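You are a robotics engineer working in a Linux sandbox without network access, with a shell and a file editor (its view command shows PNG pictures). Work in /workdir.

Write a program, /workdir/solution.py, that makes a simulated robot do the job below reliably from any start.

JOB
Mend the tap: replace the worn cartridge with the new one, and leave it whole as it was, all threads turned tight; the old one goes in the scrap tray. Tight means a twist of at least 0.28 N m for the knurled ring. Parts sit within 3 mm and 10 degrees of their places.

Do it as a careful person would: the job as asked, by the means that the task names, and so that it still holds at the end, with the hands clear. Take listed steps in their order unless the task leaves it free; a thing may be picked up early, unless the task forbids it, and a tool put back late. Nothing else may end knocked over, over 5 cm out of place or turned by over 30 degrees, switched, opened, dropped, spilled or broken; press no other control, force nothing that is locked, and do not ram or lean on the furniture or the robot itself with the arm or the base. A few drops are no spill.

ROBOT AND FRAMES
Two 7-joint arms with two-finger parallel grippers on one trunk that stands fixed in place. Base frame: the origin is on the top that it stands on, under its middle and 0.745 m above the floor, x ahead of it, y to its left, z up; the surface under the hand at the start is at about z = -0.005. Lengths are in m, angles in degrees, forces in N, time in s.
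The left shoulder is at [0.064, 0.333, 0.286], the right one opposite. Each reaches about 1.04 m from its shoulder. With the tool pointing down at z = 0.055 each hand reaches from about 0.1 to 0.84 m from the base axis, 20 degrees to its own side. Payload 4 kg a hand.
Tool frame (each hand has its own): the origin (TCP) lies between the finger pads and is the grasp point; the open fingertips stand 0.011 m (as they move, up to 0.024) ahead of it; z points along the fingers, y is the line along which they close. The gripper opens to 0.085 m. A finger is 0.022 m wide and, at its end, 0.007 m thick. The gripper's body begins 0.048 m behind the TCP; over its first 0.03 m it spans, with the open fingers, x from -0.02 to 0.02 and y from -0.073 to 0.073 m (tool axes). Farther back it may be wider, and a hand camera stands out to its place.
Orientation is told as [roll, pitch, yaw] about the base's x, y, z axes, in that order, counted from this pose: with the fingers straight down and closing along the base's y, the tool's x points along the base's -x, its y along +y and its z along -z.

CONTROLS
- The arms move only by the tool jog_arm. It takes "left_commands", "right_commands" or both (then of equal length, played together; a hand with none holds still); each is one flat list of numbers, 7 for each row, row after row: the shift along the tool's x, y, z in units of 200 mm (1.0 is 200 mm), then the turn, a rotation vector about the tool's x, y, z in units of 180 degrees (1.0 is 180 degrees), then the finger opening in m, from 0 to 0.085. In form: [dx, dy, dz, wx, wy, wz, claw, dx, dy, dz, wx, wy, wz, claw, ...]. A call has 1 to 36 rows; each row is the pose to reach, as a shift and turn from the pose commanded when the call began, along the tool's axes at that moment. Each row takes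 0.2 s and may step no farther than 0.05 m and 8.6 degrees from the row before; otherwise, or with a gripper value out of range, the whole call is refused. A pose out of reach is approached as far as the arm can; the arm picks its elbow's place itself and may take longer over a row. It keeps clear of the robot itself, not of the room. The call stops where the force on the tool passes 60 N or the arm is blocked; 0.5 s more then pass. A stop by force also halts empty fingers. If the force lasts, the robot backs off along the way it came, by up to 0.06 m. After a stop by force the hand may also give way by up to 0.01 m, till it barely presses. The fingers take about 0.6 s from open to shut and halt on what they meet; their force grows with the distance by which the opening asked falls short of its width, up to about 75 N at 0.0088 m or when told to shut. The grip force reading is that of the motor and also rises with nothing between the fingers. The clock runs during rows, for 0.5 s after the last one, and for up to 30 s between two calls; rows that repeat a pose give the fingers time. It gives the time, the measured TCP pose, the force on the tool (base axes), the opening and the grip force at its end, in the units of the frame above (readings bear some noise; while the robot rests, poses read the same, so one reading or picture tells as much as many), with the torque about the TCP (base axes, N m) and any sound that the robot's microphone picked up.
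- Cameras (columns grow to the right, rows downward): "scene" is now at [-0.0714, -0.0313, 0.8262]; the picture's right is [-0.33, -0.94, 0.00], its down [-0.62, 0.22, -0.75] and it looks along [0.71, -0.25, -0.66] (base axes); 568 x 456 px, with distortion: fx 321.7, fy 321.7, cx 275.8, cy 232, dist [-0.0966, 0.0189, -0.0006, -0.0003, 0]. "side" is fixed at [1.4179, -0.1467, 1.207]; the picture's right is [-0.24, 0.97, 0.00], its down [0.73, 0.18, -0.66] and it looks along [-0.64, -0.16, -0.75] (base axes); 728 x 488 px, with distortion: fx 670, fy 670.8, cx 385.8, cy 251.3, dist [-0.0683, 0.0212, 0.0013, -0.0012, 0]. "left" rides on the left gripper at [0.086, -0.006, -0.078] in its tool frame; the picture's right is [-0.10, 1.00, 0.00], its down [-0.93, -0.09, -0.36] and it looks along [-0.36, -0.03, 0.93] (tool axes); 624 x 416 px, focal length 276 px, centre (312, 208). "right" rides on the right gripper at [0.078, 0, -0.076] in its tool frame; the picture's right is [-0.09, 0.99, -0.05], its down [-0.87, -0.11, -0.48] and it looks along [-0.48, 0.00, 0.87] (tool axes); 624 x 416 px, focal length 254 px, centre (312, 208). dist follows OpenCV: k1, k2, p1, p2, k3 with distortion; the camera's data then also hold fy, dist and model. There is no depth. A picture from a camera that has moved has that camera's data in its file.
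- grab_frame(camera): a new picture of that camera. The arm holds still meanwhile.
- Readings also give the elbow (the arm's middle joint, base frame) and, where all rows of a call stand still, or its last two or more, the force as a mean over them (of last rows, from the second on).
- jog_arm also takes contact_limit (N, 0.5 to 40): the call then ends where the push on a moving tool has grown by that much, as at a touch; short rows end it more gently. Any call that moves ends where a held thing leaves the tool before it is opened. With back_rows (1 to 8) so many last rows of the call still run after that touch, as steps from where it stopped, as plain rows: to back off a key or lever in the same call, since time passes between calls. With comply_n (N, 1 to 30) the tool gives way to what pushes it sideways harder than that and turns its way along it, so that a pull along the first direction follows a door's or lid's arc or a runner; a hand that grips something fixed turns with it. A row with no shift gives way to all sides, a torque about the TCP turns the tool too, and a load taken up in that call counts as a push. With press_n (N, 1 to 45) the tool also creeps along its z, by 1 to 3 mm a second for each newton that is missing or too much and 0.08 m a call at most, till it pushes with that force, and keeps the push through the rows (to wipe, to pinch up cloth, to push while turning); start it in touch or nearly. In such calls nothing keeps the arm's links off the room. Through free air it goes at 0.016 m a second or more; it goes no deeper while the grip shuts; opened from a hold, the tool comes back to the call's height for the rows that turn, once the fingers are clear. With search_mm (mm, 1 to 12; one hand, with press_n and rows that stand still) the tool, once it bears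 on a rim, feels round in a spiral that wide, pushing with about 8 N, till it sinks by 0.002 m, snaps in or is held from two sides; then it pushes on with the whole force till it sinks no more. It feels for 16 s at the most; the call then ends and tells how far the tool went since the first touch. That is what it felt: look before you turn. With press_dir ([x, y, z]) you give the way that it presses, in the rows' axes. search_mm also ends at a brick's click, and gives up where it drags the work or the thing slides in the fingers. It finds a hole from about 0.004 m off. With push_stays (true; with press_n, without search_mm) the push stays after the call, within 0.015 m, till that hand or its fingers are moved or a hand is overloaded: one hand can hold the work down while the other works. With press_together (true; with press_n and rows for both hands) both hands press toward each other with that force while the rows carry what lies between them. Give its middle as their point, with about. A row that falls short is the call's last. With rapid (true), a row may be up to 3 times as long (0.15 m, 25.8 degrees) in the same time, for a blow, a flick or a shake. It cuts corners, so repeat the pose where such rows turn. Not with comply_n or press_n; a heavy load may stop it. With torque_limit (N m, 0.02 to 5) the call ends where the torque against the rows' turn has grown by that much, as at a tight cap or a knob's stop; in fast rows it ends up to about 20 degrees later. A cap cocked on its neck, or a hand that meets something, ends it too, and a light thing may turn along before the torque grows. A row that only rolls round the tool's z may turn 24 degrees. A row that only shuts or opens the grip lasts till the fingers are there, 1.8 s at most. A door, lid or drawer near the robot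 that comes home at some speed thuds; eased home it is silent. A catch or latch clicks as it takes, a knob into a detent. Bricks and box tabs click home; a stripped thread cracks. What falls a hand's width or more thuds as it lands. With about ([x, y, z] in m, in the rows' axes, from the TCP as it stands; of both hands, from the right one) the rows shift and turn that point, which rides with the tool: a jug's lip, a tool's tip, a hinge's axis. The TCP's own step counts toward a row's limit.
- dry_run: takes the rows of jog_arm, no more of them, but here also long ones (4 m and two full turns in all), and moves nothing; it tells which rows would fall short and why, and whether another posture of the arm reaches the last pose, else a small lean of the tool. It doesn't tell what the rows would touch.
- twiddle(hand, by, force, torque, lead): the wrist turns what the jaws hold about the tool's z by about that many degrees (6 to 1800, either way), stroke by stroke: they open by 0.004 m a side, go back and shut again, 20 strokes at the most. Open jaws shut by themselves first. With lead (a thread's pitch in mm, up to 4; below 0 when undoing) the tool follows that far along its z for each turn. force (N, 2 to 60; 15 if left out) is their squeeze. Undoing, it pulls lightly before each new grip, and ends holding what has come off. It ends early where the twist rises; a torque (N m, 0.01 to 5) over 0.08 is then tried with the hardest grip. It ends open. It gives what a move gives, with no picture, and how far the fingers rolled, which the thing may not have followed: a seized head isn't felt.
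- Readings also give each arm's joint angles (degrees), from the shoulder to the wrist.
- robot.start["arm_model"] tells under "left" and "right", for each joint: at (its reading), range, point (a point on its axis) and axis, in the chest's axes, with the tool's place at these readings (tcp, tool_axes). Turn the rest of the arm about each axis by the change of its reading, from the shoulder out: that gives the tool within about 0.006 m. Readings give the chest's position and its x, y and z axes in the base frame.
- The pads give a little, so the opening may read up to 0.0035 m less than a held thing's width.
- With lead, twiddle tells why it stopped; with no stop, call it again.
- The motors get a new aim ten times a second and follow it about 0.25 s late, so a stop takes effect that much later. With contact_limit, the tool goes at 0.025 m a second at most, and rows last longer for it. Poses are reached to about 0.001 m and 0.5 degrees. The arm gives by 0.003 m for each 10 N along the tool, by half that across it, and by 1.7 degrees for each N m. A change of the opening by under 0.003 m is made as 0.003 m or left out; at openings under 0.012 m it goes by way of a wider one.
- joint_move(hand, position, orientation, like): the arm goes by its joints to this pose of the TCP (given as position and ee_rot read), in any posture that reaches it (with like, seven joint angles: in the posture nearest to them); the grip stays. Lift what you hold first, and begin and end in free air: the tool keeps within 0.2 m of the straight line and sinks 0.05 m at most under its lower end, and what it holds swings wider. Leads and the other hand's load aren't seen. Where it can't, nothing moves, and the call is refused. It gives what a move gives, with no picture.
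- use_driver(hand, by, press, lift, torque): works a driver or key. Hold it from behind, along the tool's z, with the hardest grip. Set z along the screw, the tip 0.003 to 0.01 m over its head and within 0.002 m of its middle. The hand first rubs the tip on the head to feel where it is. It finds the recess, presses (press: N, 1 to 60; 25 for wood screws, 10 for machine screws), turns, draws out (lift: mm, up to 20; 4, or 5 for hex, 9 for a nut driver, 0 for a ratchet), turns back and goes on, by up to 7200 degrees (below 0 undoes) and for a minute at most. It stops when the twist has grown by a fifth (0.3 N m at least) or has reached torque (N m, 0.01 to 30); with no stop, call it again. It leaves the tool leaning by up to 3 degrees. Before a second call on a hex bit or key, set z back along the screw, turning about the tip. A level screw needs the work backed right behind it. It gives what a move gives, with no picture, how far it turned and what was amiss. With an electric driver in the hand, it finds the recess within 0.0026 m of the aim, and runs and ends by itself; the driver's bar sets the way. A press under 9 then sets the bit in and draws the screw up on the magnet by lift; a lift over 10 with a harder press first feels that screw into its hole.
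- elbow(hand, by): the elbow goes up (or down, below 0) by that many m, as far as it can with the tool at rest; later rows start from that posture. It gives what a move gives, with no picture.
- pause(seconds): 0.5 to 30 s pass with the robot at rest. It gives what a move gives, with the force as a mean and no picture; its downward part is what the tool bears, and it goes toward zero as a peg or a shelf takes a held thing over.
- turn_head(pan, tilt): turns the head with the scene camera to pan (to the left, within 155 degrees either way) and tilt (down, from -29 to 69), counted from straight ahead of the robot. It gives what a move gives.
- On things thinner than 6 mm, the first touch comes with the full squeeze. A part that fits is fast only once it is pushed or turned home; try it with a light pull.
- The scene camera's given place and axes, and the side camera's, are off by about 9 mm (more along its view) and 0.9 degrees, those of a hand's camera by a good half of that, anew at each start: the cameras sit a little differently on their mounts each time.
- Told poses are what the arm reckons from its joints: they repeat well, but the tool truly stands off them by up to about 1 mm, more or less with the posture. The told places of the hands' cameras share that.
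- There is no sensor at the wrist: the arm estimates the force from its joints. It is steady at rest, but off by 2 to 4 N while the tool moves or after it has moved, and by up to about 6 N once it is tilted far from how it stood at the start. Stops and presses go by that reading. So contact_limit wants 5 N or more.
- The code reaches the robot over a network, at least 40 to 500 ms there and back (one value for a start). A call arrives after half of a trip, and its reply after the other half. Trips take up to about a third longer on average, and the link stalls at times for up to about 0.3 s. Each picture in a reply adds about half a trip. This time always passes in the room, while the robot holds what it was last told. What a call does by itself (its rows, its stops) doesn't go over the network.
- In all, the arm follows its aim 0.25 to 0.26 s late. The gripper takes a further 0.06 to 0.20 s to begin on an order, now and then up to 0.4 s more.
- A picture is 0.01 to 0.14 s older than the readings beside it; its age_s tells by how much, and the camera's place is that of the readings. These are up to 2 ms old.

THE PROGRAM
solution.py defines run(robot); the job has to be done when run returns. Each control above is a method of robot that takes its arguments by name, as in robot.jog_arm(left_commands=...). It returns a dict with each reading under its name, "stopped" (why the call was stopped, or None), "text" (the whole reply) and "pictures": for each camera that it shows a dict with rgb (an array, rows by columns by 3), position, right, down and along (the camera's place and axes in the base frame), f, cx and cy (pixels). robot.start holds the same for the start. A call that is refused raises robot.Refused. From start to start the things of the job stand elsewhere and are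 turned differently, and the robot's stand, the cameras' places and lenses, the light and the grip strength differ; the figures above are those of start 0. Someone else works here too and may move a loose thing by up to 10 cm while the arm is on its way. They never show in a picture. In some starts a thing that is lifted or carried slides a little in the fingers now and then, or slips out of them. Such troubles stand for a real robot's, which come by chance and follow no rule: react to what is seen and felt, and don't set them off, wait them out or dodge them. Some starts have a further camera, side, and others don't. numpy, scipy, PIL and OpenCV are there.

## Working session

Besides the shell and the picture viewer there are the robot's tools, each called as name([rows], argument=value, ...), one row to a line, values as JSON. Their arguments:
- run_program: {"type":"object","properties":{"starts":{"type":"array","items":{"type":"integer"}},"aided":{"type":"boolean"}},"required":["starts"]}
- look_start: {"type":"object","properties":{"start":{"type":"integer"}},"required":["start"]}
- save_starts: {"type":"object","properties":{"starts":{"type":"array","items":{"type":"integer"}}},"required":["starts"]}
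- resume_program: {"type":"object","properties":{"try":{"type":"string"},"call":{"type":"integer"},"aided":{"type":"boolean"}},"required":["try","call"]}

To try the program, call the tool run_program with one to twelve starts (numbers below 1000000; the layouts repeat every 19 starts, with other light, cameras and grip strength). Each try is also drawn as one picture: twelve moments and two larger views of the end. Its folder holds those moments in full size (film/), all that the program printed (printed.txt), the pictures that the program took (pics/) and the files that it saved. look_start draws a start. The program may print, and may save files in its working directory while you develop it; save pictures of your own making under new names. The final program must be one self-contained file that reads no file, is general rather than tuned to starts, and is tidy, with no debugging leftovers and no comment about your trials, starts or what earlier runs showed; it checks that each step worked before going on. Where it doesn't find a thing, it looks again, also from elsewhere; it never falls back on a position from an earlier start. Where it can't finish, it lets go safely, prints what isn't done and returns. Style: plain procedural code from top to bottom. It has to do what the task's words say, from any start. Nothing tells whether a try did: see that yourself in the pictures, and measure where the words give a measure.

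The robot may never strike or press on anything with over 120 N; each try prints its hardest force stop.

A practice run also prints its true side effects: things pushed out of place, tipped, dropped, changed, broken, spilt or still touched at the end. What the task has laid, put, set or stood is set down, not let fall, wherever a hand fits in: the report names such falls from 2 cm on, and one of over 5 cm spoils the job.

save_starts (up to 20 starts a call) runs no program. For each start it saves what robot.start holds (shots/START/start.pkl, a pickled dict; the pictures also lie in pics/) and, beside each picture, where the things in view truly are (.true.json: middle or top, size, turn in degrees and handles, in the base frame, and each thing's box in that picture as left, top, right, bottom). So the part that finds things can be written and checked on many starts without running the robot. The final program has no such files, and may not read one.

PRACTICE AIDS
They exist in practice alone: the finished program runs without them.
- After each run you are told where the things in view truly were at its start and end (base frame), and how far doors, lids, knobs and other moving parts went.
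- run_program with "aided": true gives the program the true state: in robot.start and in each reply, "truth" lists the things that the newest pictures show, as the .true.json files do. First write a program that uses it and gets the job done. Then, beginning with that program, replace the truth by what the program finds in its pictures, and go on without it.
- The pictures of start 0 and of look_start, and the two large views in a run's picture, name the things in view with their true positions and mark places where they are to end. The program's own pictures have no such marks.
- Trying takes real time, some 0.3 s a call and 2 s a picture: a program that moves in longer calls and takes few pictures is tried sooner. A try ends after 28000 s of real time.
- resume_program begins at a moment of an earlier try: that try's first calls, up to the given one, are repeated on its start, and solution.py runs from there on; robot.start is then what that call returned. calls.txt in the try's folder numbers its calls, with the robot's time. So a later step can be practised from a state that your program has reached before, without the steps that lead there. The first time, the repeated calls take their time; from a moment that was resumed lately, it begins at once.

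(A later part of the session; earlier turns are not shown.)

run_program(starts=[192,193,194,195,196,197,198,199,200,201,202,203], aided=false)

```text
start 192: the program ran to its end; ended at 838 s after 476 calls; force stops 0; side effects: none; picture: runs/048_start192/film.png
truly, at the start (base frame, m): new cartridge middle [0.576, 0.22, 0.039], turned 103.0 degrees; chrome dome middle [0.423, -0.022, 0.123], turned 100.0 degrees; tap lever middle [0.453, -0.017, 0.148], turned 100.0 degrees; scrap tray top [0.356, 0.231, 0.009], turned 79.0 degrees; mixer tap middle [0.456, -0.016, 0.059], turned 100.0 degrees; tap repair board middle [0.455, -0.016, 0.002], turned 90.0 degrees; tap leaflet middle [0.154, 0.057, 0.121], turned 91.0 degrees; scrap tray middle [0.356, 0.231, 0.016], turned 79.0 degrees
truly, at the end (base frame, m): new cartridge middle [0.425, -0.022, 0.113], turned 101.0 degrees; chrome dome middle [0.424, -0.022, 0.123], turned 100.0 degrees; tap lever middle [0.454, -0.016, 0.148], turned 101.0 degrees; worn cartridge middle [0.357, 0.23, 0.043], turned -8.0 degrees; scrap tray top [0.357, 0.231, 0.009], turned 79.0 degrees; mixer tap middle [0.456, -0.016, 0.059], turned 100.0 degrees; tap repair board middle [0.456, -0.016, 0.002], turned 90.0 degrees; tap leaflet middle [0.154, 0.057, 0.121], turned 91.0 degrees; scrap tray middle [0.357, 0.231, 0.016], turned 79.0 degrees
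The tap is mended, and the worn cartridge is in the tray.

start 193: the program ran to its end; ended at 967 s after 550 calls; force stops 0; side effects: none; picture: runs/048_start193/film.png
truly, at the start (base frame, m): new cartridge middle [0.658, -0.179, 0.038], turned 135.0 degrees; chrome dome middle [0.405, -0.3, 0.125], turned 41.0 degrees; tap lever middle [0.425, -0.324, 0.151], turned 41.0 degrees; scrap tray top [0.556, -0.153, 0.007], turned 35.0 degrees; tap leaflet middle [0.303, -0.08, 0.128], turned 34.0 degrees; mixer tap middle [0.427, -0.326, 0.059], turned 41.0 degrees; tap repair board middle [0.415, -0.35, 0.0], turned 37.0 degrees; scrap tray middle [0.556, -0.153, 0.014], turned 35.0 degrees
truly, at the end (base frame, m): new cartridge middle [0.405, -0.303, 0.115], turned 41.0 degrees; chrome dome middle [0.404, -0.302, 0.125], turned 56.0 degrees; tap lever middle [0.425, -0.326, 0.151], turned 40.0 degrees; worn cartridge middle [0.556, -0.152, 0.042], turned -164.0 degrees; scrap tray top [0.557, -0.153, 0.007], turned 35.0 degrees; mixer tap middle [0.427, -0.328, 0.059], turned 41.0 degrees; tap repair board middle [0.417, -0.35, 0.0], turned 37.0 degrees; tap leaflet middle [0.303, -0.08, 0.128], turned 34.0 degrees; scrap tray middle [0.557, -0.153, 0.014], turned 35.0 degrees
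Trying to take the lever off: the lever slipped.
The tap is mended, and the worn cartridge is in the tray.

start 194: the program ran to its end; ended at 807 s after 444 calls; force stops 0; side effects: none; picture: runs/048_start194/film.png
truly, at the start (base frame, m): new cartridge middle [0.748, -0.273, 0.037], turned 46.0 degrees; chrome dome middle [0.561, -0.305, 0.122], turned 45.0 degrees; tap lever middle [0.583, -0.327, 0.148], turned 45.0 degrees; scrap tray top [0.748, -0.139, 0.007], turned 62.0 degrees; tap leaflet middle [0.348, -0.044, 0.138], turned 61.0 degrees; mixer tap middle [0.584, -0.329, 0.057], turned 45.0 degrees; tap repair board middle [0.565, -0.347, -0.001], turned 48.0 degrees
truly, at the end (base frame, m): new cartridge middle [0.564, -0.307, 0.112], turned 45.0 degrees; chrome dome middle [0.563, -0.306, 0.122], turned 45.0 degrees; tap lever middle [0.585, -0.328, 0.148], turned 46.0 degrees; worn cartridge middle [0.75, -0.138, 0.041], turned -165.0 degrees; scrap tray top [0.749, -0.139, 0.007], turned 62.0 degrees; mixer tap middle [0.586, -0.33, 0.057], turned 44.0 degrees; tap repair board middle [0.566, -0.348, -0.001], turned 48.0 degrees; scrap tray middle [0.749, -0.139, 0.014], turned 62.0 degrees; tap leaflet middle [0.348, -0.044, 0.138], turned 61.0 degrees
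The tap is mended, and the worn cartridge is in the tray.

start 195: the program ran to its end; ended at 984 s after 535 calls; force stops 0; side effects: none; picture: runs/048_start195/film.png
truly, at the start (base frame, m): new cartridge middle [0.603, 0.009, 0.032], turned 114.0 degrees; chrome dome middle [0.506, -0.113, 0.121], turned 78.0 degrees; tap lever middle [0.537, -0.12, 0.147], turned 78.0 degrees; scrap tray top [0.515, 0.108, 0.0], turned -75.0 degrees; tap leaflet middle [0.232, 0.046, 0.127], turned 68.0 degrees; scrap tray middle [0.515, 0.108, 0.007], turned -75.0 degrees; mixer tap middle [0.54, -0.121, 0.054], turned 78.0 degrees
truly, at the end (base frame, m): new cartridge middle [0.508, -0.114, 0.11], turned 78.0 degrees; chrome dome middle [0.507, -0.113, 0.121], turned 78.0 degrees; tap lever middle [0.538, -0.12, 0.147], turned 78.0 degrees; worn cartridge middle [0.513, 0.109, 0.036], turned -138.0 degrees; scrap tray top [0.515, 0.108, 0.0], turned -75.0 degrees; mixer tap middle [0.541, -0.121, 0.054], turned 78.0 degrees; tap repair board middle [0.548, -0.139, -0.007], turned 76.0 degrees; scrap tray middle [0.515, 0.108, 0.007], turned -75.0 degrees; tap leaflet middle [0.232, 0.046, 0.127], turned 68.0 degrees
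The tap is mended, and the worn cartridge is in the tray.

start 196: the program ran to its end; ended at 744 s after 431 calls; force stops 0; side effects: none; picture: runs/048_start196/film.png
truly, at the start (base frame, m): new cartridge middle [0.664, -0.264, 0.041], turned 91.0 degrees; chrome dome middle [0.414, -0.356, 0.132], turned 45.0 degrees; tap lever middle [0.438, -0.379, 0.16], turned 45.0 degrees; scrap tray top [0.589, -0.134, 0.008], turned 139.0 degrees; tap leaflet middle [0.258, -0.067, 0.125], turned 62.0 degrees; scrap tray middle [0.589, -0.134, 0.015], turned 139.0 degrees; mixer tap middle [0.439, -0.381, 0.063], turned 45.0 degrees; tap repair board middle [0.453, -0.366, 0.0], turned 44.0 degrees
truly, at the end (base frame, m): new cartridge middle [0.412, -0.357, 0.122], turned 47.0 degrees; chrome dome middle [0.41, -0.356, 0.132], turned 47.0 degrees; tap lever middle [0.435, -0.379, 0.16], turned 47.0 degrees; worn cartridge middle [0.589, -0.132, 0.045], turned -158.0 degrees; scrap tray top [0.59, -0.135, 0.008], turned 139.0 degrees; mixer tap middle [0.437, -0.381, 0.063], turned 47.0 degrees; tap repair board middle [0.456, -0.367, 0.0], turned 44.0 degrees; tap leaflet middle [0.258, -0.067, 0.125], turned 62.0 degrees; scrap tray middle [0.59, -0.135, 0.015], turned 139.0 degrees
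The tap is mended, and the worn cartridge is in the tray.

start 197: the program ran to its end; ended at 774 s after 442 calls; force stops 0; side effects: none; picture: runs/048_start197/film.png
truly, at the start (base frame, m): new cartridge middle [0.417, 0.47, 0.041], turned 71.0 degrees; chrome dome middle [0.405, 0.245, 0.125], turned 123.0 degrees; tap lever middle [0.43, 0.262, 0.15], turned 123.0 degrees; scrap tray top [0.223, 0.402, 0.01], turned -120.0 degrees; tap leaflet middle [0.264, 0.022, 0.128], turned 130.0 degrees; mixer tap middle [0.432, 0.263, 0.061], turned 123.0 degrees; tap repair board middle [0.463, 0.262, 0.003], turned 132.0 degrees; scrap tray middle [0.223, 0.402, 0.017], turned -120.0 degrees
truly, at the end (base frame, m): new cartridge middle [0.404, 0.245, 0.115], turned 125.0 degrees; chrome dome middle [0.403, 0.244, 0.125], turned 125.0 degrees; tap lever middle [0.428, 0.262, 0.15], turned 126.0 degrees; worn cartridge middle [0.215, 0.399, 0.044], turned 28.0 degrees; scrap tray top [0.223, 0.402, 0.01], turned -120.0 degrees; mixer tap middle [0.43, 0.263, 0.061], turned 125.0 degrees; tap repair board middle [0.464, 0.262, 0.003], turned 132.0 degrees; scrap tray middle [0.223, 0.402, 0.017], turned -120.0 degrees; tap leaflet middle [0.264, 0.022, 0.128], turned 130.0 degrees
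The tap is mended, and the worn cartridge is in the tray.

start 198: the program ran to its end; ended at 1005 s after 483 calls; force stops 0; side effects: none; picture: runs/048_start198/film.png
truly, at the start (base frame, m): new cartridge middle [0.68, 0.117, 0.042], turned 131.0 degrees; chrome dome middle [0.446, -0.078, 0.13], turned 80.0 degrees; tap lever middle [0.478, -0.083, 0.156], turned 80.0 degrees; scrap tray top [0.538, 0.115, 0.01], turned -120.0 degrees; mixer tap middle [0.48, -0.083, 0.063], turned 80.0 degrees; tap leaflet middle [0.193, 0.039, 0.131], turned 83.0 degrees; tap repair board middle [0.508, -0.079, 0.003], turned 79.0 degrees; scrap tray middle [0.538, 0.115, 0.017], turned -120.0 degrees
truly, at the end (base frame, m): new cartridge middle [0.448, -0.077, 0.12], turned 80.0 degrees; chrome dome middle [0.446, -0.076, 0.13], turned 80.0 degrees; tap lever middle [0.478, -0.082, 0.156], turned 80.0 degrees; worn cartridge middle [0.537, 0.117, 0.046], turned -135.0 degrees; scrap tray top [0.539, 0.117, 0.01], turned -120.0 degrees; mixer tap middle [0.48, -0.083, 0.063], turned 80.0 degrees; tap repair board middle [0.51, -0.079, 0.003], turned 79.0 degrees; tap leaflet middle [0.193, 0.039, 0.131], turned 83.0 degrees; scrap tray middle [0.539, 0.117, 0.017], turned -120.0 degrees
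The tap is mended, and the worn cartridge is in the tray.

start 199: the program ran to its end; ended at 872 s after 487 calls; force stops 0; side effects: none; picture: runs/048_start199/film.png
truly, at the start (base frame, m): new cartridge middle [0.621, -0.219, 0.035], turned 168.0 degrees; chrome dome middle [0.423, -0.25, 0.124], turned 41.0 degrees; tap lever middle [0.444, -0.274, 0.15], turned 41.0 degrees; scrap tray top [0.539, -0.024, 0.003], turned -149.0 degrees; mixer tap middle [0.445, -0.276, 0.056], turned 41.0 degrees; tap repair board middle [0.459, -0.292, -0.004], turned 52.0 degrees; tap leaflet middle [0.205, -0.072, 0.124], turned 62.0 degrees
truly, at the end (base frame, m): new cartridge middle [0.425, -0.251, 0.113], turned 41.0 degrees; chrome dome middle [0.424, -0.25, 0.124], turned 41.0 degrees; tap lever middle [0.445, -0.275, 0.15], turned 40.0 degrees; worn cartridge middle [0.539, -0.023, 0.039], turned -163.0 degrees; scrap tray top [0.54, -0.024, 0.003], turned -149.0 degrees; mixer tap middle [0.447, -0.277, 0.056], turned 41.0 degrees; tap repair board middle [0.46, -0.292, -0.004], turned 52.0 degrees; tap leaflet middle [0.205, -0.072, 0.124], turned 62.0 degrees; scrap tray middle [0.54, -0.024, 0.01], turned -149.0 degrees
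The tap is mended, and the worn cartridge is in the tray.

start 200: the program ran to its end; ended at 872 s after 522 calls; force stops 0; side effects: none; picture: runs/048_start200/film.png
truly, at the start (base frame, m): new cartridge middle [0.713, 0.048, 0.035], turned -65.0 degrees; chrome dome middle [0.497, -0.096, 0.121], turned 70.0 degrees; tap lever middle [0.526, -0.106, 0.147], turned 70.0 degrees; scrap tray top [0.597, 0.095, 0.004], turned -83.0 degrees; tap leaflet middle [0.231, -0.022, 0.117], turned 79.0 degrees; scrap tray middle [0.597, 0.095, 0.011], turned -83.0 degrees
truly, at the end (base frame, m): new cartridge middle [0.5, -0.095, 0.111], turned 68.0 degrees; chrome dome middle [0.499, -0.094, 0.121], turned 69.0 degrees; tap lever middle [0.528, -0.105, 0.147], turned 69.0 degrees; worn cartridge middle [0.598, 0.096, 0.039], turned -146.0 degrees; scrap tray top [0.599, 0.094, 0.004], turned -83.0 degrees; mixer tap middle [0.53, -0.106, 0.056], turned 69.0 degrees; tap repair board middle [0.556, -0.134, -0.003], turned 76.0 degrees; tap leaflet middle [0.231, -0.022, 0.117], turned 79.0 degrees; scrap tray middle [0.599, 0.094, 0.011], turned -83.0 degrees
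The tap is mended, and the worn cartridge is in the tray.

start 201: the program ran to its end; ended at 931 s after 513 calls; force stops 0; side effects: none; picture: runs/048_start201/film.png
truly, at the start (base frame, m): new cartridge middle [0.626, -0.351, 0.037], turned 28.0 degrees; chrome dome middle [0.353, -0.412, 0.129], turned 46.0 degrees; tap lever middle [0.377, -0.435, 0.157], turned 46.0 degrees; scrap tray top [0.515, -0.238, 0.004], turned 47.0 degrees; tap leaflet middle [0.283, -0.109, 0.129], turned 42.0 degrees; mixer tap middle [0.379, -0.437, 0.059], turned 46.0 degrees
truly, at the end (base frame, m): new cartridge middle [0.353, -0.413, 0.119], turned 46.0 degrees; chrome dome middle [0.352, -0.412, 0.129], turned 46.0 degrees; tap lever middle [0.376, -0.435, 0.157], turned 46.0 degrees; worn cartridge middle [0.516, -0.237, 0.041], turned -170.0 degrees; scrap tray top [0.515, -0.239, 0.004], turned 47.0 degrees; mixer tap middle [0.378, -0.436, 0.059], turned 47.0 degrees; tap repair board middle [0.396, -0.471, -0.003], turned 37.0 degrees; tap leaflet middle [0.283, -0.109, 0.129], turned 42.0 degrees; scrap tray middle [0.515, -0.239, 0.011], turned 47.0 degrees
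The tap is mended, and the worn cartridge is in the tray.

start 202: the program ran to its end; ended at 911 s after 454 calls; force stops 0; side effects: none; picture: runs/048_start202/film.png
truly, at the start (base frame, m): new cartridge middle [0.62, 0.225, 0.043], turned 19.0 degrees; chrome dome middle [0.542, 0.034, 0.134], turned 94.0 degrees; tap lever middle [0.575, 0.037, 0.162], turned 94.0 degrees; scrap tray top [0.484, 0.226, 0.01], turned -172.0 degrees; tap leaflet middle [0.246, 0.025, 0.136], turned 97.0 degrees; mixer tap middle [0.577, 0.037, 0.065], turned 94.0 degrees; tap repair board middle [0.587, 0.038, 0.003], turned 94.0 degrees; scrap tray middle [0.484, 0.226, 0.017], turned -172.0 degrees
truly, at the end (base frame, m): new cartridge middle [0.544, 0.034, 0.124], turned 94.0 degrees; chrome dome middle [0.542, 0.034, 0.134], turned 95.0 degrees; tap lever middle [0.575, 0.036, 0.162], turned 94.0 degrees; worn cartridge middle [0.484, 0.224, 0.047], turned -14.0 degrees; scrap tray top [0.484, 0.226, 0.01], turned -172.0 degrees; mixer tap middle [0.578, 0.037, 0.065], turned 94.0 degrees; tap repair board middle [0.588, 0.038, 0.003], turned 94.0 degrees; scrap tray middle [0.484, 0.226, 0.017], turned -172.0 degrees; tap leaflet middle [0.246, 0.025, 0.136], turned 97.0 degrees
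The tap is mended, and the worn cartridge is in the tray.

start 203: the program ran to its end; ended at 773 s after 493 calls; force stops 0; side effects: none; picture: runs/048_start203/film.png
truly, at the start (base frame, m): new cartridge middle [0.574, -0.083, 0.039], turned -48.0 degrees; chrome dome middle [0.45, -0.254, 0.122], turned 57.0 degrees; tap lever middle [0.475, -0.27, 0.147], turned 57.0 degrees; scrap tray top [0.71, -0.075, 0.01], turned -13.0 degrees; mixer tap middle [0.477, -0.271, 0.059], turned 57.0 degrees; scrap tray middle [0.71, -0.075, 0.017], turned -13.0 degrees; tap leaflet middle [0.252, -0.028, 0.124], turned 66.0 degrees; tap repair board middle [0.498, -0.278, 0.003], turned 53.0 degrees
truly, at the end (base frame, m): new cartridge middle [0.453, -0.251, 0.112], turned 57.0 degrees; chrome dome middle [0.452, -0.25, 0.122], turned 57.0 degrees; tap lever middle [0.477, -0.266, 0.147], turned 57.0 degrees; worn cartridge middle [0.712, -0.074, 0.043], turned -159.0 degrees; scrap tray top [0.711, -0.075, 0.01], turned -13.0 degrees; mixer tap middle [0.479, -0.268, 0.059], turned 57.0 degrees; tap repair board middle [0.499, -0.278, 0.003], turned 53.0 degrees; tap leaflet middle [0.252, -0.028, 0.124], turned 66.0 degrees; scrap tray middle [0.711, -0.075, 0.017], turned -13.0 degrees
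The tap is mended, and the worn cartridge is in the tray.
```

```bash
cd /workdir && ls && cmp solution.py old/solution_046.py && wc -l solution.py src/*.py && cat build.sh && ls -d tries/* 2>/dev/null | tail -5; ls | head -50
```

```text
build.sh
dev.py
e1.py
e10.py
e11.py
e2.py
e3.py
e4.py
e5.py
e6.py
e7.py
e8.py
e9.py
ed.py
final.py
g.sh
h.sh
lg.sh
lib0.py
mkres.py
mont.py
old
pics
pm.py
pv.py
runs
shots
sm.py
solution.py
src
start0
t1.py
t10.py
t11.py
t12.py
t13.py
t14.py
t15.py
t16.py
t17.py
t18.py
t19.py
t2.py
t20.py
t21.py
t22.py
t23.py
t24.py
t25.py
t26.py
t27.py
t28.py
t29.py
t3.py
t30.py
t31.py
t32.py
t33.py
t34.py
t35.py
t36.py
t37.py
t38.py
t39.py
t4.py
t40.py
t41.py
t5.py
t6.py
t7.py
t8.py
t9.py
tmp
  1943 solution.py
    69 src/debug.py
   982 src/job.py
   472 src/motion.py
    42 src/seeing0.py
    51 src/seeing1.py
   110 src/seeing2.py
   154 src/seeing3.py
   132 src/seeing4.py
  3955 total
#!/bin/bash
# build.sh [final] | build.sh dev [extra.py]
cd /workdir; cat src/motion.py src/seeing0.py src/seeing1.py src/seeing2.py src/seeing3.py src/seeing4.py src/job.py > final.py
if [ "$1" = final ]; then cp final.py solution.py; else cat final.py src/debug.py $2 > solution.py; fi
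python3 -c "import solution" && wc -l final.py; awk 'length>120{print FILENAME": "FNR" too long"}' final.py
build.sh
dev.py
e1.py
e10.py
e11.py
e2.py
e3.py
e4.py
e5.py
e6.py
e7.py
e8.py
e9.py
ed.py
final.py
g.sh
h.sh
lg.sh
lib0.py
mkres.py
mont.py
old
pics
pm.py
pv.py
runs
shots
sm.py
solution.py
src
start0
t1.py
t10.py
t11.py
t12.py
t13.py
t14.py
t15.py
t16.py
t17.py
t18.py
t19.py
t2.py
t20.py
t21.py
t22.py
t23.py
t24.py
t25.py
t26.py
```

```bash
cd /workdir && cat src/job.py
```

```text
# ---------------------------------------------------------------- looking about

def headroom(job, *places):
    """The height at which the hand and its load are clear of the tap and the leaflet at all of these places."""
    gaps = apart(np.array(places)[:, None], job.leaflet)
    return np.max(job.leaflet[:, 2] + 0.15 - gaps, initial=job.tap.floor + CLEAR_OF_TAP)


def rise(job, *places):
    """Go straight up till the hand and its load are clear of things, here and at these other places."""
    arm = job.arm
    high = at(arm.aim[0], headroom(job, arm.aim[0], *places))
    if arm.aim[0][2] < high[2] - 0.01:
        move(arm, high, lean=lean_to_reach(arm, high, lean=yaw_and_lean(arm.aim[1])[1]), step=0.02)


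def travel(job, place, yaw=None, lean=None):
    """Rise, then cross to a place above the things."""
    arm, way = job.arm, np.linspace(job.arm.aim[0], place, 20)
    rise(job, *way)
    if apart(place, arm.aim[0]) > 0.1:
        raise_elbow(arm)
    if headroom(job, *way) > place[2] + 0.01:
        move(arm, at(place, headroom(job, *way)), yaw)
    move(arm, place, yaw, lean, rest=1)
    raise_elbow(arm)


def hover(job, place, yaw=None, lean=None):
    travel(job, at(place, headroom(job, place)), yaw, lean)


def look(job):
    """A picture from the working hand, with the hand itself masked out."""
    arm = job.arm
    view = make_view(arm.robot.grab_frame(camera=arm.hand)["pictures"][arm.hand], job.fix)
    place, frame = pose(arm)
    view.clear = clear_of(view, [place + hull @ frame.T for hull in hand_hulls(width(arm))], 10)
    return view


def look_down_on(job, place, height=0.3, angle=0):
    """A picture with the hand's camera straight above a place and the wrist near this angle, as reach allows."""
    arm = job.arm
    reach = np.clip(apart(place, shoulder(arm)), 0.28, 0.9)
    eye = at(shoulder(arm)[:2] + reach * heading(outward(arm, place)), job.tap.floor + height)
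    squint, choices = np.degrees(np.arccos(job.gaze[2])), [(-np.inf, wrist_yaw(arm, eye), UPRIGHT)]
    for tried in range(-130, 131, 10):
        yaw = wrist_yaw(arm, eye, tried)
        with suppress(Trouble):
            lean = lean_to_reach(arm, eye, yaw, job.eye, lean_toward(yaw + 180, max(0, squint - 20)))
            askance = np.degrees(np.arccos(DOWN @ tool_axes(yaw, lean) @ job.gaze * 0.9999))
            choices.append((-100 * max(askance, 26) - abs(tried - angle), yaw, lean))
    _, yaw, lean = max(choices, key=MERIT)
    tcp = eye - tool_axes(yaw, lean) @ job.eye
    tcp[2] = max(tcp[2], headroom(job, tcp))
    travel(job, tcp, yaw, lean_to_reach(arm, tcp, lean=lean))
    return look(job)


def without(job, view, hulls=()):
    """A picture with the tap's body and these other things masked out, and with its cues read."""
    return read_cues(altered(view, clear=clear_of(view, [*tap_hulls(job.tap)[:2], *hulls], 2)), job.mat)


def standing(job, name, thing):
    """The middle and the axes of a part that stands on the mat."""
    return at(thing.place, level(job.tap, PARTS[name].height / 2)), turn([0, 0, thing.yaw or 0])


def spot(job, view, name, near, reach):
    """Where a picture shows the tray or a part standing on the mat, or None."""
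    tap, view = job.tap, without(job, view)
    if name == "tray":
        return find_tray(view, near, reach, tap.floor)
    if name in ("lever", "dome"):
        hub, yaw, score = find_lever(view, near, reach, tap.floor, tap.scale)
        if name == "lever":
            return SimpleNamespace(place=hub, yaw=yaw) if score > 0.22 else None
        if score > 0.22:
            view.cues["edge"] *= clear_of(view, [placed(circle(22, 22), hub, tap.floor, 0, tap.scale)], 1)[..., None]
    place, score = find_round(view, name, near, reach, tap.floor, tap.scale)
    yaw = find_rib(view, place, tap.floor, tap.scale) if name == "new cartridge" else 0
    thing = SimpleNamespace(place=place, yaw=yaw)
    return thing if score > 0.42 and has_colour([view], name, *standing(job, name, thing), tap.scale) else None


def locate(job, name):
    """Find a standing thing from straight above: first where it was last known to be, then all over the mat."""
    places = list(on_tap(job.tap, box((0, 150), (-210, 210, 0), [0]))[:, :2])
    if known := job.loose.pop(name, None):
        places = [known.place] * 2 + sorted(places, key=lambda place: apart(place, known.place))
    for tried, place in enumerate(places):
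        for angle in ((0, 40, -40), (-50, 20, 60))[tried % 2]:
            view = look_down_on(job, place, angle=angle)
            thing = spot(job, view, name, place, 0.15)
            if thing is None:
                break
            if known and name == "dome":        # it looks the same all round, so its turn is remembered
                thing.yaw = known.yaw
            if apart(thing.place, place) < 0.02 and thing.yaw is not None:
                job.loose[name] = thing
                return thing
            place = thing.place
    raise Trouble(f"the {name} is not to be found")


def still_there(job, name, thing, slack):
    """Look from just above a part, and tell whether it stands upright within slack of where it is thought to."""
    middle, axes = standing(job, name, thing)
    middles = grid(middle, 0.02, 0.001, middle[2]).reshape(-1, 3)
    view = softened(without(job, look(job)), 1.3)
    scores = pose_scores([view], name, middles, np.tile(axes, (len(middles), 1, 1)), job.tap)
    return scores.max() > 0.035 and apart(middles[scores.argmax()], middle) < slack


def work_yaw(job, way=0):
    """The yaw over the tap that has the camera look from this side of the spout, as far as the wrist allows."""
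    angle = wrist_angle(job.arm, job.tap.place, job.tap.yaw + 180) + way
    return wrist_yaw(job.arm, job.tap.place, np.clip(angle, -135, 135))


def search_tap(job):
    """Look for the slab from high above where it is thought to be, and around there."""
    for u, v in ((70, 0), (70, 120), (70, -120), (190, 0)):
        view = look_down_on(job, on_tap(job.tap, [u, v, 0]), 0.42)
        score, place, yaw = search_slab(view, job.tap.place, 0.16, job.tap.floor, job.tap.yaw + np.arange(-60, 61, 3))
        if score > 0.35:
            job.tap.place, job.tap.yaw = place, yaw
            return view
    raise Trouble("the tap is not to be found")


def follow_tap(job):
    """Hover over the column and see where the tap stands now; it is loose and shifts as it is worked on."""
    for _ in range(4):
        hover(job, job.tap.place, work_yaw(job), UPRIGHT)
        seen = track_slab(look(job), job.tap)
        if seen is None:
            job.tap = track_slab(search_tap(job), job.tap, (16, 5)) or job.tap
            continue
        job.tap.place, job.tap.yaw = seen.place + job.felt_offset, seen.yaw
        if apart(job.tap.place, position(job.arm)) < 0.005:
            return
    raise Trouble("the tap is not seen well enough")


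def glance(robot, arms):
    """The tap as the head's camera shows it, with that picture."""
    picture = robot.start["pictures"]["scene"]
    for pan in (0, -40, 40, None):
        view = make_view(picture)
        score, place, yaw = search_slab(view, [0.5, 0], 0.65, 0.0, np.arange(-90, 90, 10))
        if score > 0.4:
            way = bearing(place)
            return SimpleNamespace(place=place, yaw=way + wrap(yaw - way, 180), floor=0.0, scale=1.0), view
        if pan is None:
            raise Trouble("the tap is not to be found")
        for arm in arms:
            swing(arm, 90 * arm.side)
        robot.turn_head(pan=pan, tilt=45)
        picture = robot.grab_frame(camera="scene")["pictures"]["scene"]


def choose_hand(job, robot):
    """Give the work to the arm that reaches it best, and put the other one aside."""
    arms = [make_arm(robot, hand) for hand in ("left", "right")]
    mounts = {arm.hand: pose(arm) for arm in arms}
    job.tap, view = glance(robot, arms)
    job.mat = around_slab(job.tap)
    for name in ("tray", "new cartridge"):
        if thing := spot(job, view, name, job.tap.place, 0.36):
            job.loose[name] = thing

    def strain(arm):
        reach = apart(shoulder(arm), job.tap.place)
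        others = [apart(shoulder(arm), thing.place) for thing in job.loose.values()]
        return reach + 10 * max(abs(reach - 0.45) - 0.15, 0) + sum(max(abs(d - 0.48) - 0.2, 0) for d in others)

    job.arm, job.helper = sorted(arms, key=strain)
    camera, (place, frame) = robot.start["pictures"][job.arm.hand], mounts[job.arm.hand]
    job.eye, job.gaze = (camera["position"] - place) @ frame, camera["along"] @ frame
    swing(job.helper, 90 * job.helper.side)
    swing(job.arm, outward(job.arm, job.tap.place))


def sound(job, place, z, margin, opening=SHUT):
    """Touch a top that is within margin of the height z with the fingertips, and tell its height."""
    arm, tip = job.arm, tip_length(opening)
    grip(arm, opening)
    move(arm, at(place, z + tip + margin), lean=UPRIGHT, rest=1)
    if not touch_down(arm, z + tip - margin):
        raise Trouble("the fingertips met nothing where a top should be")
    ease(arm)
    return position(arm)[2] - tip


def survey(job):
    """Measure the tap, and the hand's camera by it; map the mat and find what stands on it."""
    arm = job.arm
    views = [search_tap(job)]
    views += [look_down_on(job, on_tap(job.tap, [110, v, 0]), 0.36) for v in (150, -150)]
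    for angle, height in ((-110, 0.27), (110, CLEAR_OF_TAP), (0, CLEAR_OF_TAP)):
        yaw = wrist_yaw(arm, job.tap.place, angle)
        travel(job, on_tap(job.tap, [37, 0, 0]) + at(0.025 * heading(yaw), height), yaw)
        views.append(look(job))
    job.tap, job.fix, agreement = calibrate(views, job.tap, job.fix)
    if agreement < 40 or abs(job.tap.scale - 1) > 0.2:
        raise Trouble("the pictures of the tap don't agree")
    hub = PARTS["lever"].seat + PARTS["lever"].height
    hover(job, job.tap.place, work_yaw(job), UPRIGHT)
    touches = [(hub, sound(job, job.tap.place, level(job.tap, hub), 0.025))]
    job.tap, job.fix, _ = calibrate(views, job.tap, job.fix, touches)
    job.mat, job.room = find_mat([read_cues(view, around_slab(job.tap)) for view in views], job.tap)
    job.leaflet = find_leaflet([without(job, view) for view in views[:3]], job.tap)
    for name, view in product(("tray", "new cartridge"), views[2:0:-1]):
        if thing := spot(job, view, name, view.place, 0.22):
            job.loose[name] = thing
    locate(job, "tray")
    bare = free_place(job, "ring")
    hover(job, bare)
    touches.append((0, sound(job, bare, job.tap.floor, 0.012)))
    job.tap, job.fix, _ = calibrate(views, job.tap, job.fix, touches)
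    job.first_views = [without(job, view, tap_hulls(job.tap)[2:]) for view in views[:3]]


# ---------------------------------------------------------------- making room

def outline(job, name, thing):
    """Convex groups of points on a loose thing."""
    if name != "tray":
        return [body_points(job.tap, name, *standing(job, name, thing))]
    u, v = (np.linspace(-side / 2, side / 2, 17) * 1000 for side in thing.sides)
    walls = [wall for end in (0, -1) for wall in (box(u, [v[end]], (0, 21)), box([u[end]], v, (0, 21)))]
    return [placed(wall, thing.place, job.tap.floor, thing.yaw, 1.0) for wall in walls]


def obstacles(job, but=None, above=0.003):
    """Points all over the tap, the leaflet and the loose things but one, from this height up."""
    slab = box(np.linspace(SLAB_BACK, SLAB_FRONT, 21), np.linspace(-SLAB_SIDE, SLAB_SIDE, 26), [SLAB_TOP])
    column = np.vstack([circle(29, 36, 24), circle(24, 135, 24), circle(6, 152)])
    tops = [on_tap(job.tap, points) for points in (slab, column)]
    tops += [points for item in job.loose.items() if item[0] != but for points in outline(job, *item)]
    spout = on_tap(job.tap, box(range(30, 150, 8), (-13, 0, 13), (70, 91, 112)))
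    points = np.vstack([spout, job.leaflet] + [np.vstack(tops) + depth * DOWN for depth in np.arange(0, 0.16, 0.008)])
    return points[points[:, 2] > job.tap.floor + above]


def free_place(job, name):
    """A bare place on the mat, in easy reach and with room for the hand, where a part can wait."""
    places = job.mat[job.room > 0.025][::3] if len(job.mat) else []
    if not len(places):
        raise Trouble("there is no room on the mat")
    rims = places[:, None, :2] + placed(corners(name), [0, 0], 0, job.tap.yaw, job.tap.scale)[:, :2]
    others = np.vstack([obstacles(job)] + [at(thing.place, job.tap.floor) for thing in job.loose.values()])
    off_mat, nearest = cKDTree(job.mat[:, :2]).query(rims)
    edge = (job.room[nearest] - off_mat).min(1)
    gap = cKDTree(np.unique(others[:, :2], axis=0)).query(rims)[0].min(1)
    tall = cKDTree(others[others[:, 2] > job.tap.floor + 0.06, :2]).query(places[:, :2])[0]
    reach = apart(places, shoulder(job.arm))
    wants = [3 * (0.015 - edge), 0.3 * (0.04 - edge), 3 * (0.03 - gap), 0.055 - gap, 2 * (0.13 - tall),
             10 * (abs(reach - 0.48) - 0.19), abs(reach - 0.48) - 0.12]
    return places[(np.maximum(wants, 0).sum(0) + 0.1 * apart(places, job.tap.place)).argmin(), :2]


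def grip_yaws(job, name, thing):
    """The yaws at which an upright hand can squeeze a part on the mat; two, square to each other, centre it."""
    arm, part = job.arm, PARTS[name]
    things, tcp, angles = obstacles(job, name), grip_place(job, part, thing.place, 0), np.arange(-155, 156, 5)
    if not in_reach(arm, tcp + [0, 0, 0.03], FINGERS_DOWN):
        return []
    room = [min(clearance(things, open_for(job, part), tcp, tool_axes(wrist_yaw(arm, tcp, angle))), 0.02)
            for angle in angles]
    choices = [(-np.inf, [])]
    for offset in np.arange(0, 360, part.period):
        last = wrist_angle(arm, tcp, thing.yaw + offset)
        at_tap = wrist_angle(arm, job.tap.place, job.tap.yaw + offset) if name != "ring" else 0
        for first in (last,) if name == "lever" else (last, last - 90, last + 90):
            wrist = max(abs(first), abs(last), abs(at_tap))
            least = np.interp(np.linspace(first, last, 10), angles, room).min()
            if wrist < 155 and least > 0.001:
                merit = least - 0.00005 * wrist + (0.02 if first != last and least > 0.005 else 0)
                choices.append((merit, [last] if first == last else [first, last]))
    return [wrist_yaw(arm, tcp, angle) for angle in max(choices)[1]]


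def access(job, things, grasp, middle, axes):
    """How well the hand gets at a part in this pose: the room on its way there, less for a wrist near its stops."""
    place, frame = hand_pose(grasp, middle, axes)
    way = [place - back * frame[:, 2] for back in (0, 0.03, 0.06)]
    way += [way[2] - up * DOWN for up in (0.05, 0.1, 0.16)]
    near = things[apart(things, place) < 0.3]
    room = min([0.01] + [clearance(near, grasp.width + PLAY, passed, frame) for passed in way if len(near)])
    wound = abs(wrist_angle(job.arm, place, yaw_and_lean(frame)[0])) + slant(frame)
    return room - 0.00002 * wound - 0.003 * max(wound - 155, wrist_bend(job.arm, way[2], frame) - 112, 0)
< truncated lines 298-591 >
..."""1 if the other arm is on the tap's left, -1 if on its right."""
    return np.sign(heading(job.tap.yaw + 90) @ (shoulder(job.helper) - shoulder(job.arm))[:2])


def hold_tap_down(job):
    """Press the other hand's fingertips on the slab beside the column, leaning away from the working hand."""
    helper, tap, side = job.helper, job.tap, helper_side(job)
    tips, tip = on_tap(tap, [0, 52 * side, SLAB_TOP]), [0, 0, tip_length(SHUT)]
    place, frame = pose(job.arm)
    things, worker = obstacles(job, above=0.06), place + hand_points(width(job.arm)) @ frame.T
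    choices = []
    for degrees, yaw in product((20, 26, 32), wrist_yaw(helper, tips, np.arange(-135, 136, 15))):
        lean = lean_to_reach(helper, tips, yaw, tip, lean_toward(tap.yaw - 90 * side, degrees))
        axes = tool_axes(yaw, lean)
        tcp = tips - axes @ tip
        room = min(2 * clearance(things, SHUT, tcp, axes), clearance(worker, SHUT, tcp, axes), 0.05)
        choices.append((room - 0.0002 * degrees, tcp, yaw, lean))
    _, tcp, yaw, lean = max(choices, key=MERIT)
    aside = at(heading(tap.yaw + 90 * side), 0)
    helper.opening = SHUT
    swing(helper, outward(helper, tips) + 45 * helper.side)
    job.way_back = [helper.aim[0]]
    for place in (at(tcp + 0.09 * aside, 0.38), tcp + 0.09 * aside + [0, 0, 0.08]):
        move(helper, place, yaw, lean_to_reach(helper, place, yaw, lean=lean))
        ask(helper, "elbow", hand=helper.hand, by=0.3)
        helper.aim = pose(helper)
        job.way_back.append(place)
    move(helper, tcp + [0, 0, 0.012], yaw, lean, step=0.015, rest=1)
    job.way_back.append(helper.aim[0])
    free = push(helper)
    if not touch_down(helper, tcp[2] - 0.01):
        raise Trouble("the other hand did not meet the slab")
    press(helper, free + 38)


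def release_tap(job):
    """Take the other hand back the way it came."""
    helper = job.helper
    if not job.way_back:
        return
    stand(helper)
    if push(helper) > 10:       # a stop of the working hand may have taken this push off already
        ease(helper)
    helper.aim = pose(helper)
    while job.way_back:
        place, (yaw, lean) = job.way_back.pop(), yaw_and_lean(helper.aim[1])
        with suppress(Trouble):
            move(helper, place, yaw, lean_to_reach(helper, place, yaw, lean=lean if job.way_back else UPRIGHT))
    swing(helper, 90 * helper.side)


def draw_out(job, name):
    """Draw the held part off the tap. If it sits so tight that the loose tap would come along, hold that down."""
    clear = job.arm.aim[0][2] + PARTS[name].travel * job.tap.scale / 1000
    if not lift_lightly(job.arm, clear):
        hold_tap_down(job)
        came = pull(job.arm, clear, 40)
        release_tap(job)
        if not came:
            raise Trouble(f"the {name} is stuck")


def feel_column(job, tcp):
    """Squeeze the ring from two sides to learn the column's place better than by eye."""
    arm, part, yaw = job.arm, PARTS["ring"], wrist_yaw(job.arm, tcp, 45)
    felt = tcp.copy()
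    come_over(job, part, tcp, yaw)
    for yaw in (yaw, yaw - 90):
        if not squeeze(job, part, felt, yaw):
            raise Trouble("the fingers missed the ring")
        stand(arm, 2)
        closing = pose(arm)[1][:, 1]
        felt += closing * (closing @ (position(arm) - felt))
        grip(arm, open_for(job, part))
    follow_tap(job)
    if apart(felt, job.tap.place) < 0.005:
        job.felt_offset, job.tap.place = felt[:2] - job.tap.place, felt[:2]


def turn_back(job, tcp, angle):
    """Open the fingers round the ring and bring the wrist back to this angle for the next stroke."""
    arm = job.arm
    ease(arm)
    grip(arm, open_for(job, PARTS["ring"]))
    back = -arm.side * arm.reply[arm.hand + "_joint angles"][6] - angle
    back += wrap(yaw_and_lean(arm.aim[1])[0] - wrist_yaw(arm, tcp, angle) - back)
    if abs(back) > 12:
        roll(arm, np.clip(back, -STROKE, STROKE))
    move(arm, tcp, wrist_yaw(arm, tcp, angle), UPRIGHT, rest=1)


def lifts_off(job):
    """Try the ring with a light pull, and draw it off the tap if it is free."""
    arm = job.arm
    before, free = position(arm)[2], push(arm)
    for lift in (0.0045, 0.002):
        shift(arm, lift, 0.0025)
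        if push(arm) < min(free, 0) - 6:
            break
        if position(arm)[2] > before + 0.003:
            hold(job, "ring", 0)
            return lift_lightly(arm, before + PARTS["ring"].travel / 1000)
    ease(arm)
    return False


def unscrew(job, tcp):
    """Undo the ring, which the fingers are shut on, till it lifts. Pressing keeps the tap still as it breaks loose."""
    arm = job.arm
    press(arm, 22)
    roll(arm, -40, 5, PITCH)
    ease(arm)
    for stroke in range(16):
        if lifts_off(job):
            return
        if stroke:
            turn_back(job, tcp, -STROKE / 2)
            grip(arm, SHUT)
        roll(arm, -STROKE if stroke else 40 - STROKE, lead=PITCH)
    raise Trouble("the ring does not come off")


def reach_round(job, part, tcp, yaw):
    """Bring the fingers round a part on the tap, and tell their yaw.

    A part that has fallen back may sit high and askew; then they try again wider, and at last also crosswise.
    """
    arm = job.arm
    move(arm, arm.aim[0], yaw, UPRIGHT)
    come_over(job, part, tcp + [0, 0, 0.025 * (job.attempt > 0)], yaw)
    for turned in (0, 90):
        if not touch_down(arm, tcp[2]):
            break
        rise(job)
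        arm.opening = part.size / 1000 + 0.03
        yaw -= np.copysign(turned, wrist_angle(arm, tcp, yaw))
        hover(job, tcp, yaw, UPRIGHT)
    return yaw


def take_off(job, name):
    """Take a part off the tap, a cartridge by its neck or however it lies there; tells whether it was still on it."""
    arm, is_cartridge = job.arm, "cartridge" in name
    part = PARTS["worn cartridge" if is_cartridge else name]
    follow_tap(job)
    arm.opening = open_for(job, part)
    if name == "ring" and not job.felt_offset.any():
        feel_column(job, grip_place(job, part, job.tap.place, part.seat))
    tcp = grip_place(job, part, job.tap.place, part.seat)
    yaw = work_yaw(job, -90 * helper_side(job))
    if name == "lever":
        yaw = wrist_yaw(arm, tcp, wrap(wrist_angle(arm, tcp, job.tap.yaw), 180))
    if name == "ring":
        yaw = wrist_yaw(arm, tcp, -STROKE / 2)
    yaw = reach_round(job, part, tcp, yaw)
    if not (squeeze(job, part, tcp, yaw) or is_cartridge and width(arm) > 0.02):
        let_go(arm)
        return False
    if name != "ring":
        hold(job, name, yaw - job.tap.yaw)
        draw_out(job, name)
    elif not lifts_off(job):
        unscrew(job, tcp)
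    return True


def put_aside(job, name):
    """Stand a part on the mat: off the tap or, if it isn't there, from wherever it lies."""
    if name in job.loose:
        return
    if take_off(job, name):
        park(job)
    else:
        stand_up(job, name, *find_fallen(job, name))


def over_tray(job, place):
    """Hover over a place and tell whether the tray is still there."""
    hover(job, place, wrist_yaw(job.arm, place))
    tray = spot(job, look(job), "tray", place, 0.15)
    return tray is not None and apart(tray.place, place) < 0.015


def scrap(job, name):
    """Take the worn cartridge out, or up from where it lies, and set it down in the tray."""
    place = locate(job, "tray").place
    if name in job.loose or not take_off(job, name):
        lying = standing(job, name, job.loose.pop(name)) if name in job.loose else find_fallen(job, name)
        pick_up(job, best_grasps(job, name, *lying)[0][1], *lying)
    for tried in range(3):
        if tried or not over_tray(job, place):
            place = locate(job, "tray").place
        if set_down(job, at(place, level(job.tap, 4))) < 0.009:
            break
    let_go(job.arm)
    job.loose[name] = SimpleNamespace(place=place, yaw=0)
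    if apart(locate(job, "tray").place, place) > 0.025:
        raise Trouble("the tray is not under the worn cartridge")


# ---------------------------------------------------------------- putting it together

def has_entered(arm, home):
    """Whether the held part is in its seat. It may have slid in the fingers, so a hand a little high feels sideways."""
    proud = position(arm)[2] - home[2]
    if not 0.008 < proud < 0.017:
        return proud <= 0.008
    ease(arm)
    way, pushes = arm.aim[1][:, 1], []
    for distance in (0.004, -0.008, 0.004):
        slide(arm, distance * way, 0.002)
        pushes.append(push(arm, way))
    return pushes[0] - pushes[1] > 7


def fit_on(job, name, yaw, newtons):
    """Lower the held part onto the tap, feel for its seat if need be, and press it in."""
    arm, part = job.arm, PARTS[name]
    home = grip_place(job, part, job.tap.place, part.seat)
    move(arm, at(home, arm.aim[0][2]), yaw, UPRIGHT)
    move_exactly(arm, home + [0, 0, (part.travel + 4) / 1000], yaw)
    for twist in (5, -10, None):
        touch_down(arm, home[2] - 0.008)
        if not has_entered(arm, home):
            ease(arm)
            stand(arm, 5, press_n=12, search_mm=4)
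            arm.aim = pose(arm)
            touch_down(arm, home[2] - 0.012)
        press(arm, newtons)
        if has_entered(arm, home):
            return
        ease(arm)
        if twist is None:
            raise Trouble(f"the {name} does not go in")
        shift(arm, 0.004, 0.002)
        if part.period >= 90:
            roll(arm, twist)


def check_seat(job, name):
    """Feel the top of a part on the tap; if it stands proud, press it home."""
    part = PARTS[name]
    top = level(job.tap, part.seat + part.height - THREAD * (name == "ring"))
    opening = 0.029 * job.tap.scale if name in ("ring", "dome") else SHUT
    follow_tap(job)
    proud = sound(job, job.tap.place, top, 0.018, opening) - top
    if proud > 0.0012 and name != "ring":
        press(job.arm, 45)
        ease(job.arm)
        proud = position(job.arm)[2] - tip_length(opening) - top
    shift(job.arm, 0.03, 0.015)
    if abs(proud) > 0.0022:
        raise Trouble(f"the {name} sits {proud * 1000:.0f} mm off its height")


def tighten(job):
    """Turn the ring on in small steps from a fresh grip, and tell whether it came to hold against a firm twist."""
    arm = job.arm
    free = arm.reply[arm.hand + "_torque"][2]
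    grip(arm, SHUT)
    press(arm, 22)
    for _ in range(10):
        roll(arm, 5, 2.5, PITCH)
        twists, lags = [], []
        for _ in range(2):
            stand(arm)
            twists.append(arm.reply[arm.hand + "_torque"][2] - free)
            lags.append(twist_between(pose(arm)[1], arm.aim[1])[2])
        if np.mean(twists) > TIGHT and np.mean(lags) > 1.7 * TIGHT:
            return True
    return False


def screw_down(job):
    """Screw the ring, which lies on its thread between the fingers, down till it is tight."""
    arm, part = job.arm, PARTS["ring"]
    tcp = grip_place(job, part, position(arm), part.seat)
    for _ in range(16):
        stopped = roll(arm, STROKE, lead=PITCH, torque_limit=0.3)
        turn_back(job, tcp, STROKE / 2)
        if stopped:
            if tighten(job):
                return
            turn_back(job, tcp, STROKE / 2)
        grip(arm, SHUT)
        press(arm, 10)
    raise Trouble("the ring does not come tight")


def put_on(job, name):
    """Fetch a part from the mat, or afresh from the tap if it sat wrong there, and fit it."""
    arm = job.arm
    put_aside(job, name)
    fetch(job, name)
    follow_tap(job)
    if name == "ring":
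        fit_on(job, name, wrist_yaw(arm, job.tap.place, STROKE / 2), 10)
        screw_down(job)
    else:
        yaw = job.tap.yaw + yaw_and_lean(arm.held.frame)[0]
        fit_on(job, name, yaw, 42)
    ease(arm)
    if name == "new cartridge":     # feeling for its seat may have turned it
        move(arm, arm.aim[0], yaw, yaw_and_lean(arm.aim[1])[1])
    let_go(arm)
    check_seat(job, name)


def finish(job):
    """See that the lever points along the spout, and take the hand away."""
    tap = job.tap
    job.arm.opening = WIDE
    for angle in (0, 50, -50):
        view = read_cues(look_down_on(job, on_tap(tap, [60, 0, 0]), 0.33, angle), job.mat)
        hub, yaw, score = find_lever(view, tap.place, 0.02, level(tap, PARTS["lever"].seat), tap.scale)
        if score > 0.22 and apart(hub, tap.place) < 0.004 and abs(wrap(yaw - tap.yaw)) < 8:
            return
    raise Trouble("the lever is not seen in its place")


# ---------------------------------------------------------------- the job

def get_clear(job):
    """After trouble: stand what the hand holds on the mat, let go of what is fast, and take both hands away."""
    arm = job.arm
    release_tap(job)
    ease(arm)
    tips = position(arm) + DOWN * tip_length(width(arm))
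    on_stem = apart(tips, job.tap.place) < 0.02 and tips[2] < level(job.tap, 152) and width(arm) < 0.03
    if arm.held and on_stem and "cartridge" not in arm.held.name:
        arm.held = None
    if arm.held and lift_lightly(arm, min(arm.aim[0][2] + 0.045, job.tap.floor + CLEAR_OF_TAP)):
        park(job)
    elif arm.opening < WIDE:
        grip(arm, width(arm) + 0.012)
    rise(job)


def give_up(job):
    """Set down what the hand still holds, right where it is."""
    if job.arm.held:
        with suppress(Trouble):
            touch_down(job.arm, job.tap.floor)
            ease(job.arm)
            let_go(job.arm, 0.08)


STEPS = [
    ("measure the tap", survey),
    ("take the lever off", put_aside, "lever"),
    ("take the dome off", put_aside, "dome"),
    ("unscrew the ring", put_aside, "ring"),
    ("put the worn cartridge in the tray", scrap, "worn cartridge"),
    ("put the new cartridge in", put_on, "new cartridge"),
    ("screw the ring tight", put_on, "ring"),
    ("put the dome on", put_on, "dome"),
    ("put the lever on", put_on, "lever"),
    ("check the whole tap", finish),
]


def try_step(job, title, step, *arguments):
    """Do a step, beginning it again after trouble, and tell whether it worked."""
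    for job.attempt in range(6):
        try:
            if job.arm.held:
                get_clear(job)
            step(job, *arguments)
            return True
        except Trouble as trouble:
            print(f"Trying to {title}: {trouble}.")
        try:
            get_clear(job)
        except Trouble as trouble:
            print(f"Trying to get clear: {trouble}.")
    return False


def run(robot):
    job = SimpleNamespace(fix=np.zeros(6), felt_offset=np.zeros(2), leaflet=np.zeros((0, 3)), loose={},
                          way_back=[], failed_ways=[])
    try:
        choose_hand(job, robot)
    except Trouble as trouble:
        print(f"Nothing is done: {trouble}.")
        return
    for done, step in enumerate(STEPS):
        if not try_step(job, *step):
            give_up(job)
            print("Not done: " + "; ".join(title for title, *_ in STEPS[done:]) + ".")
            return
    print("The tap is mended, and the worn cartridge is in the tray.")
```

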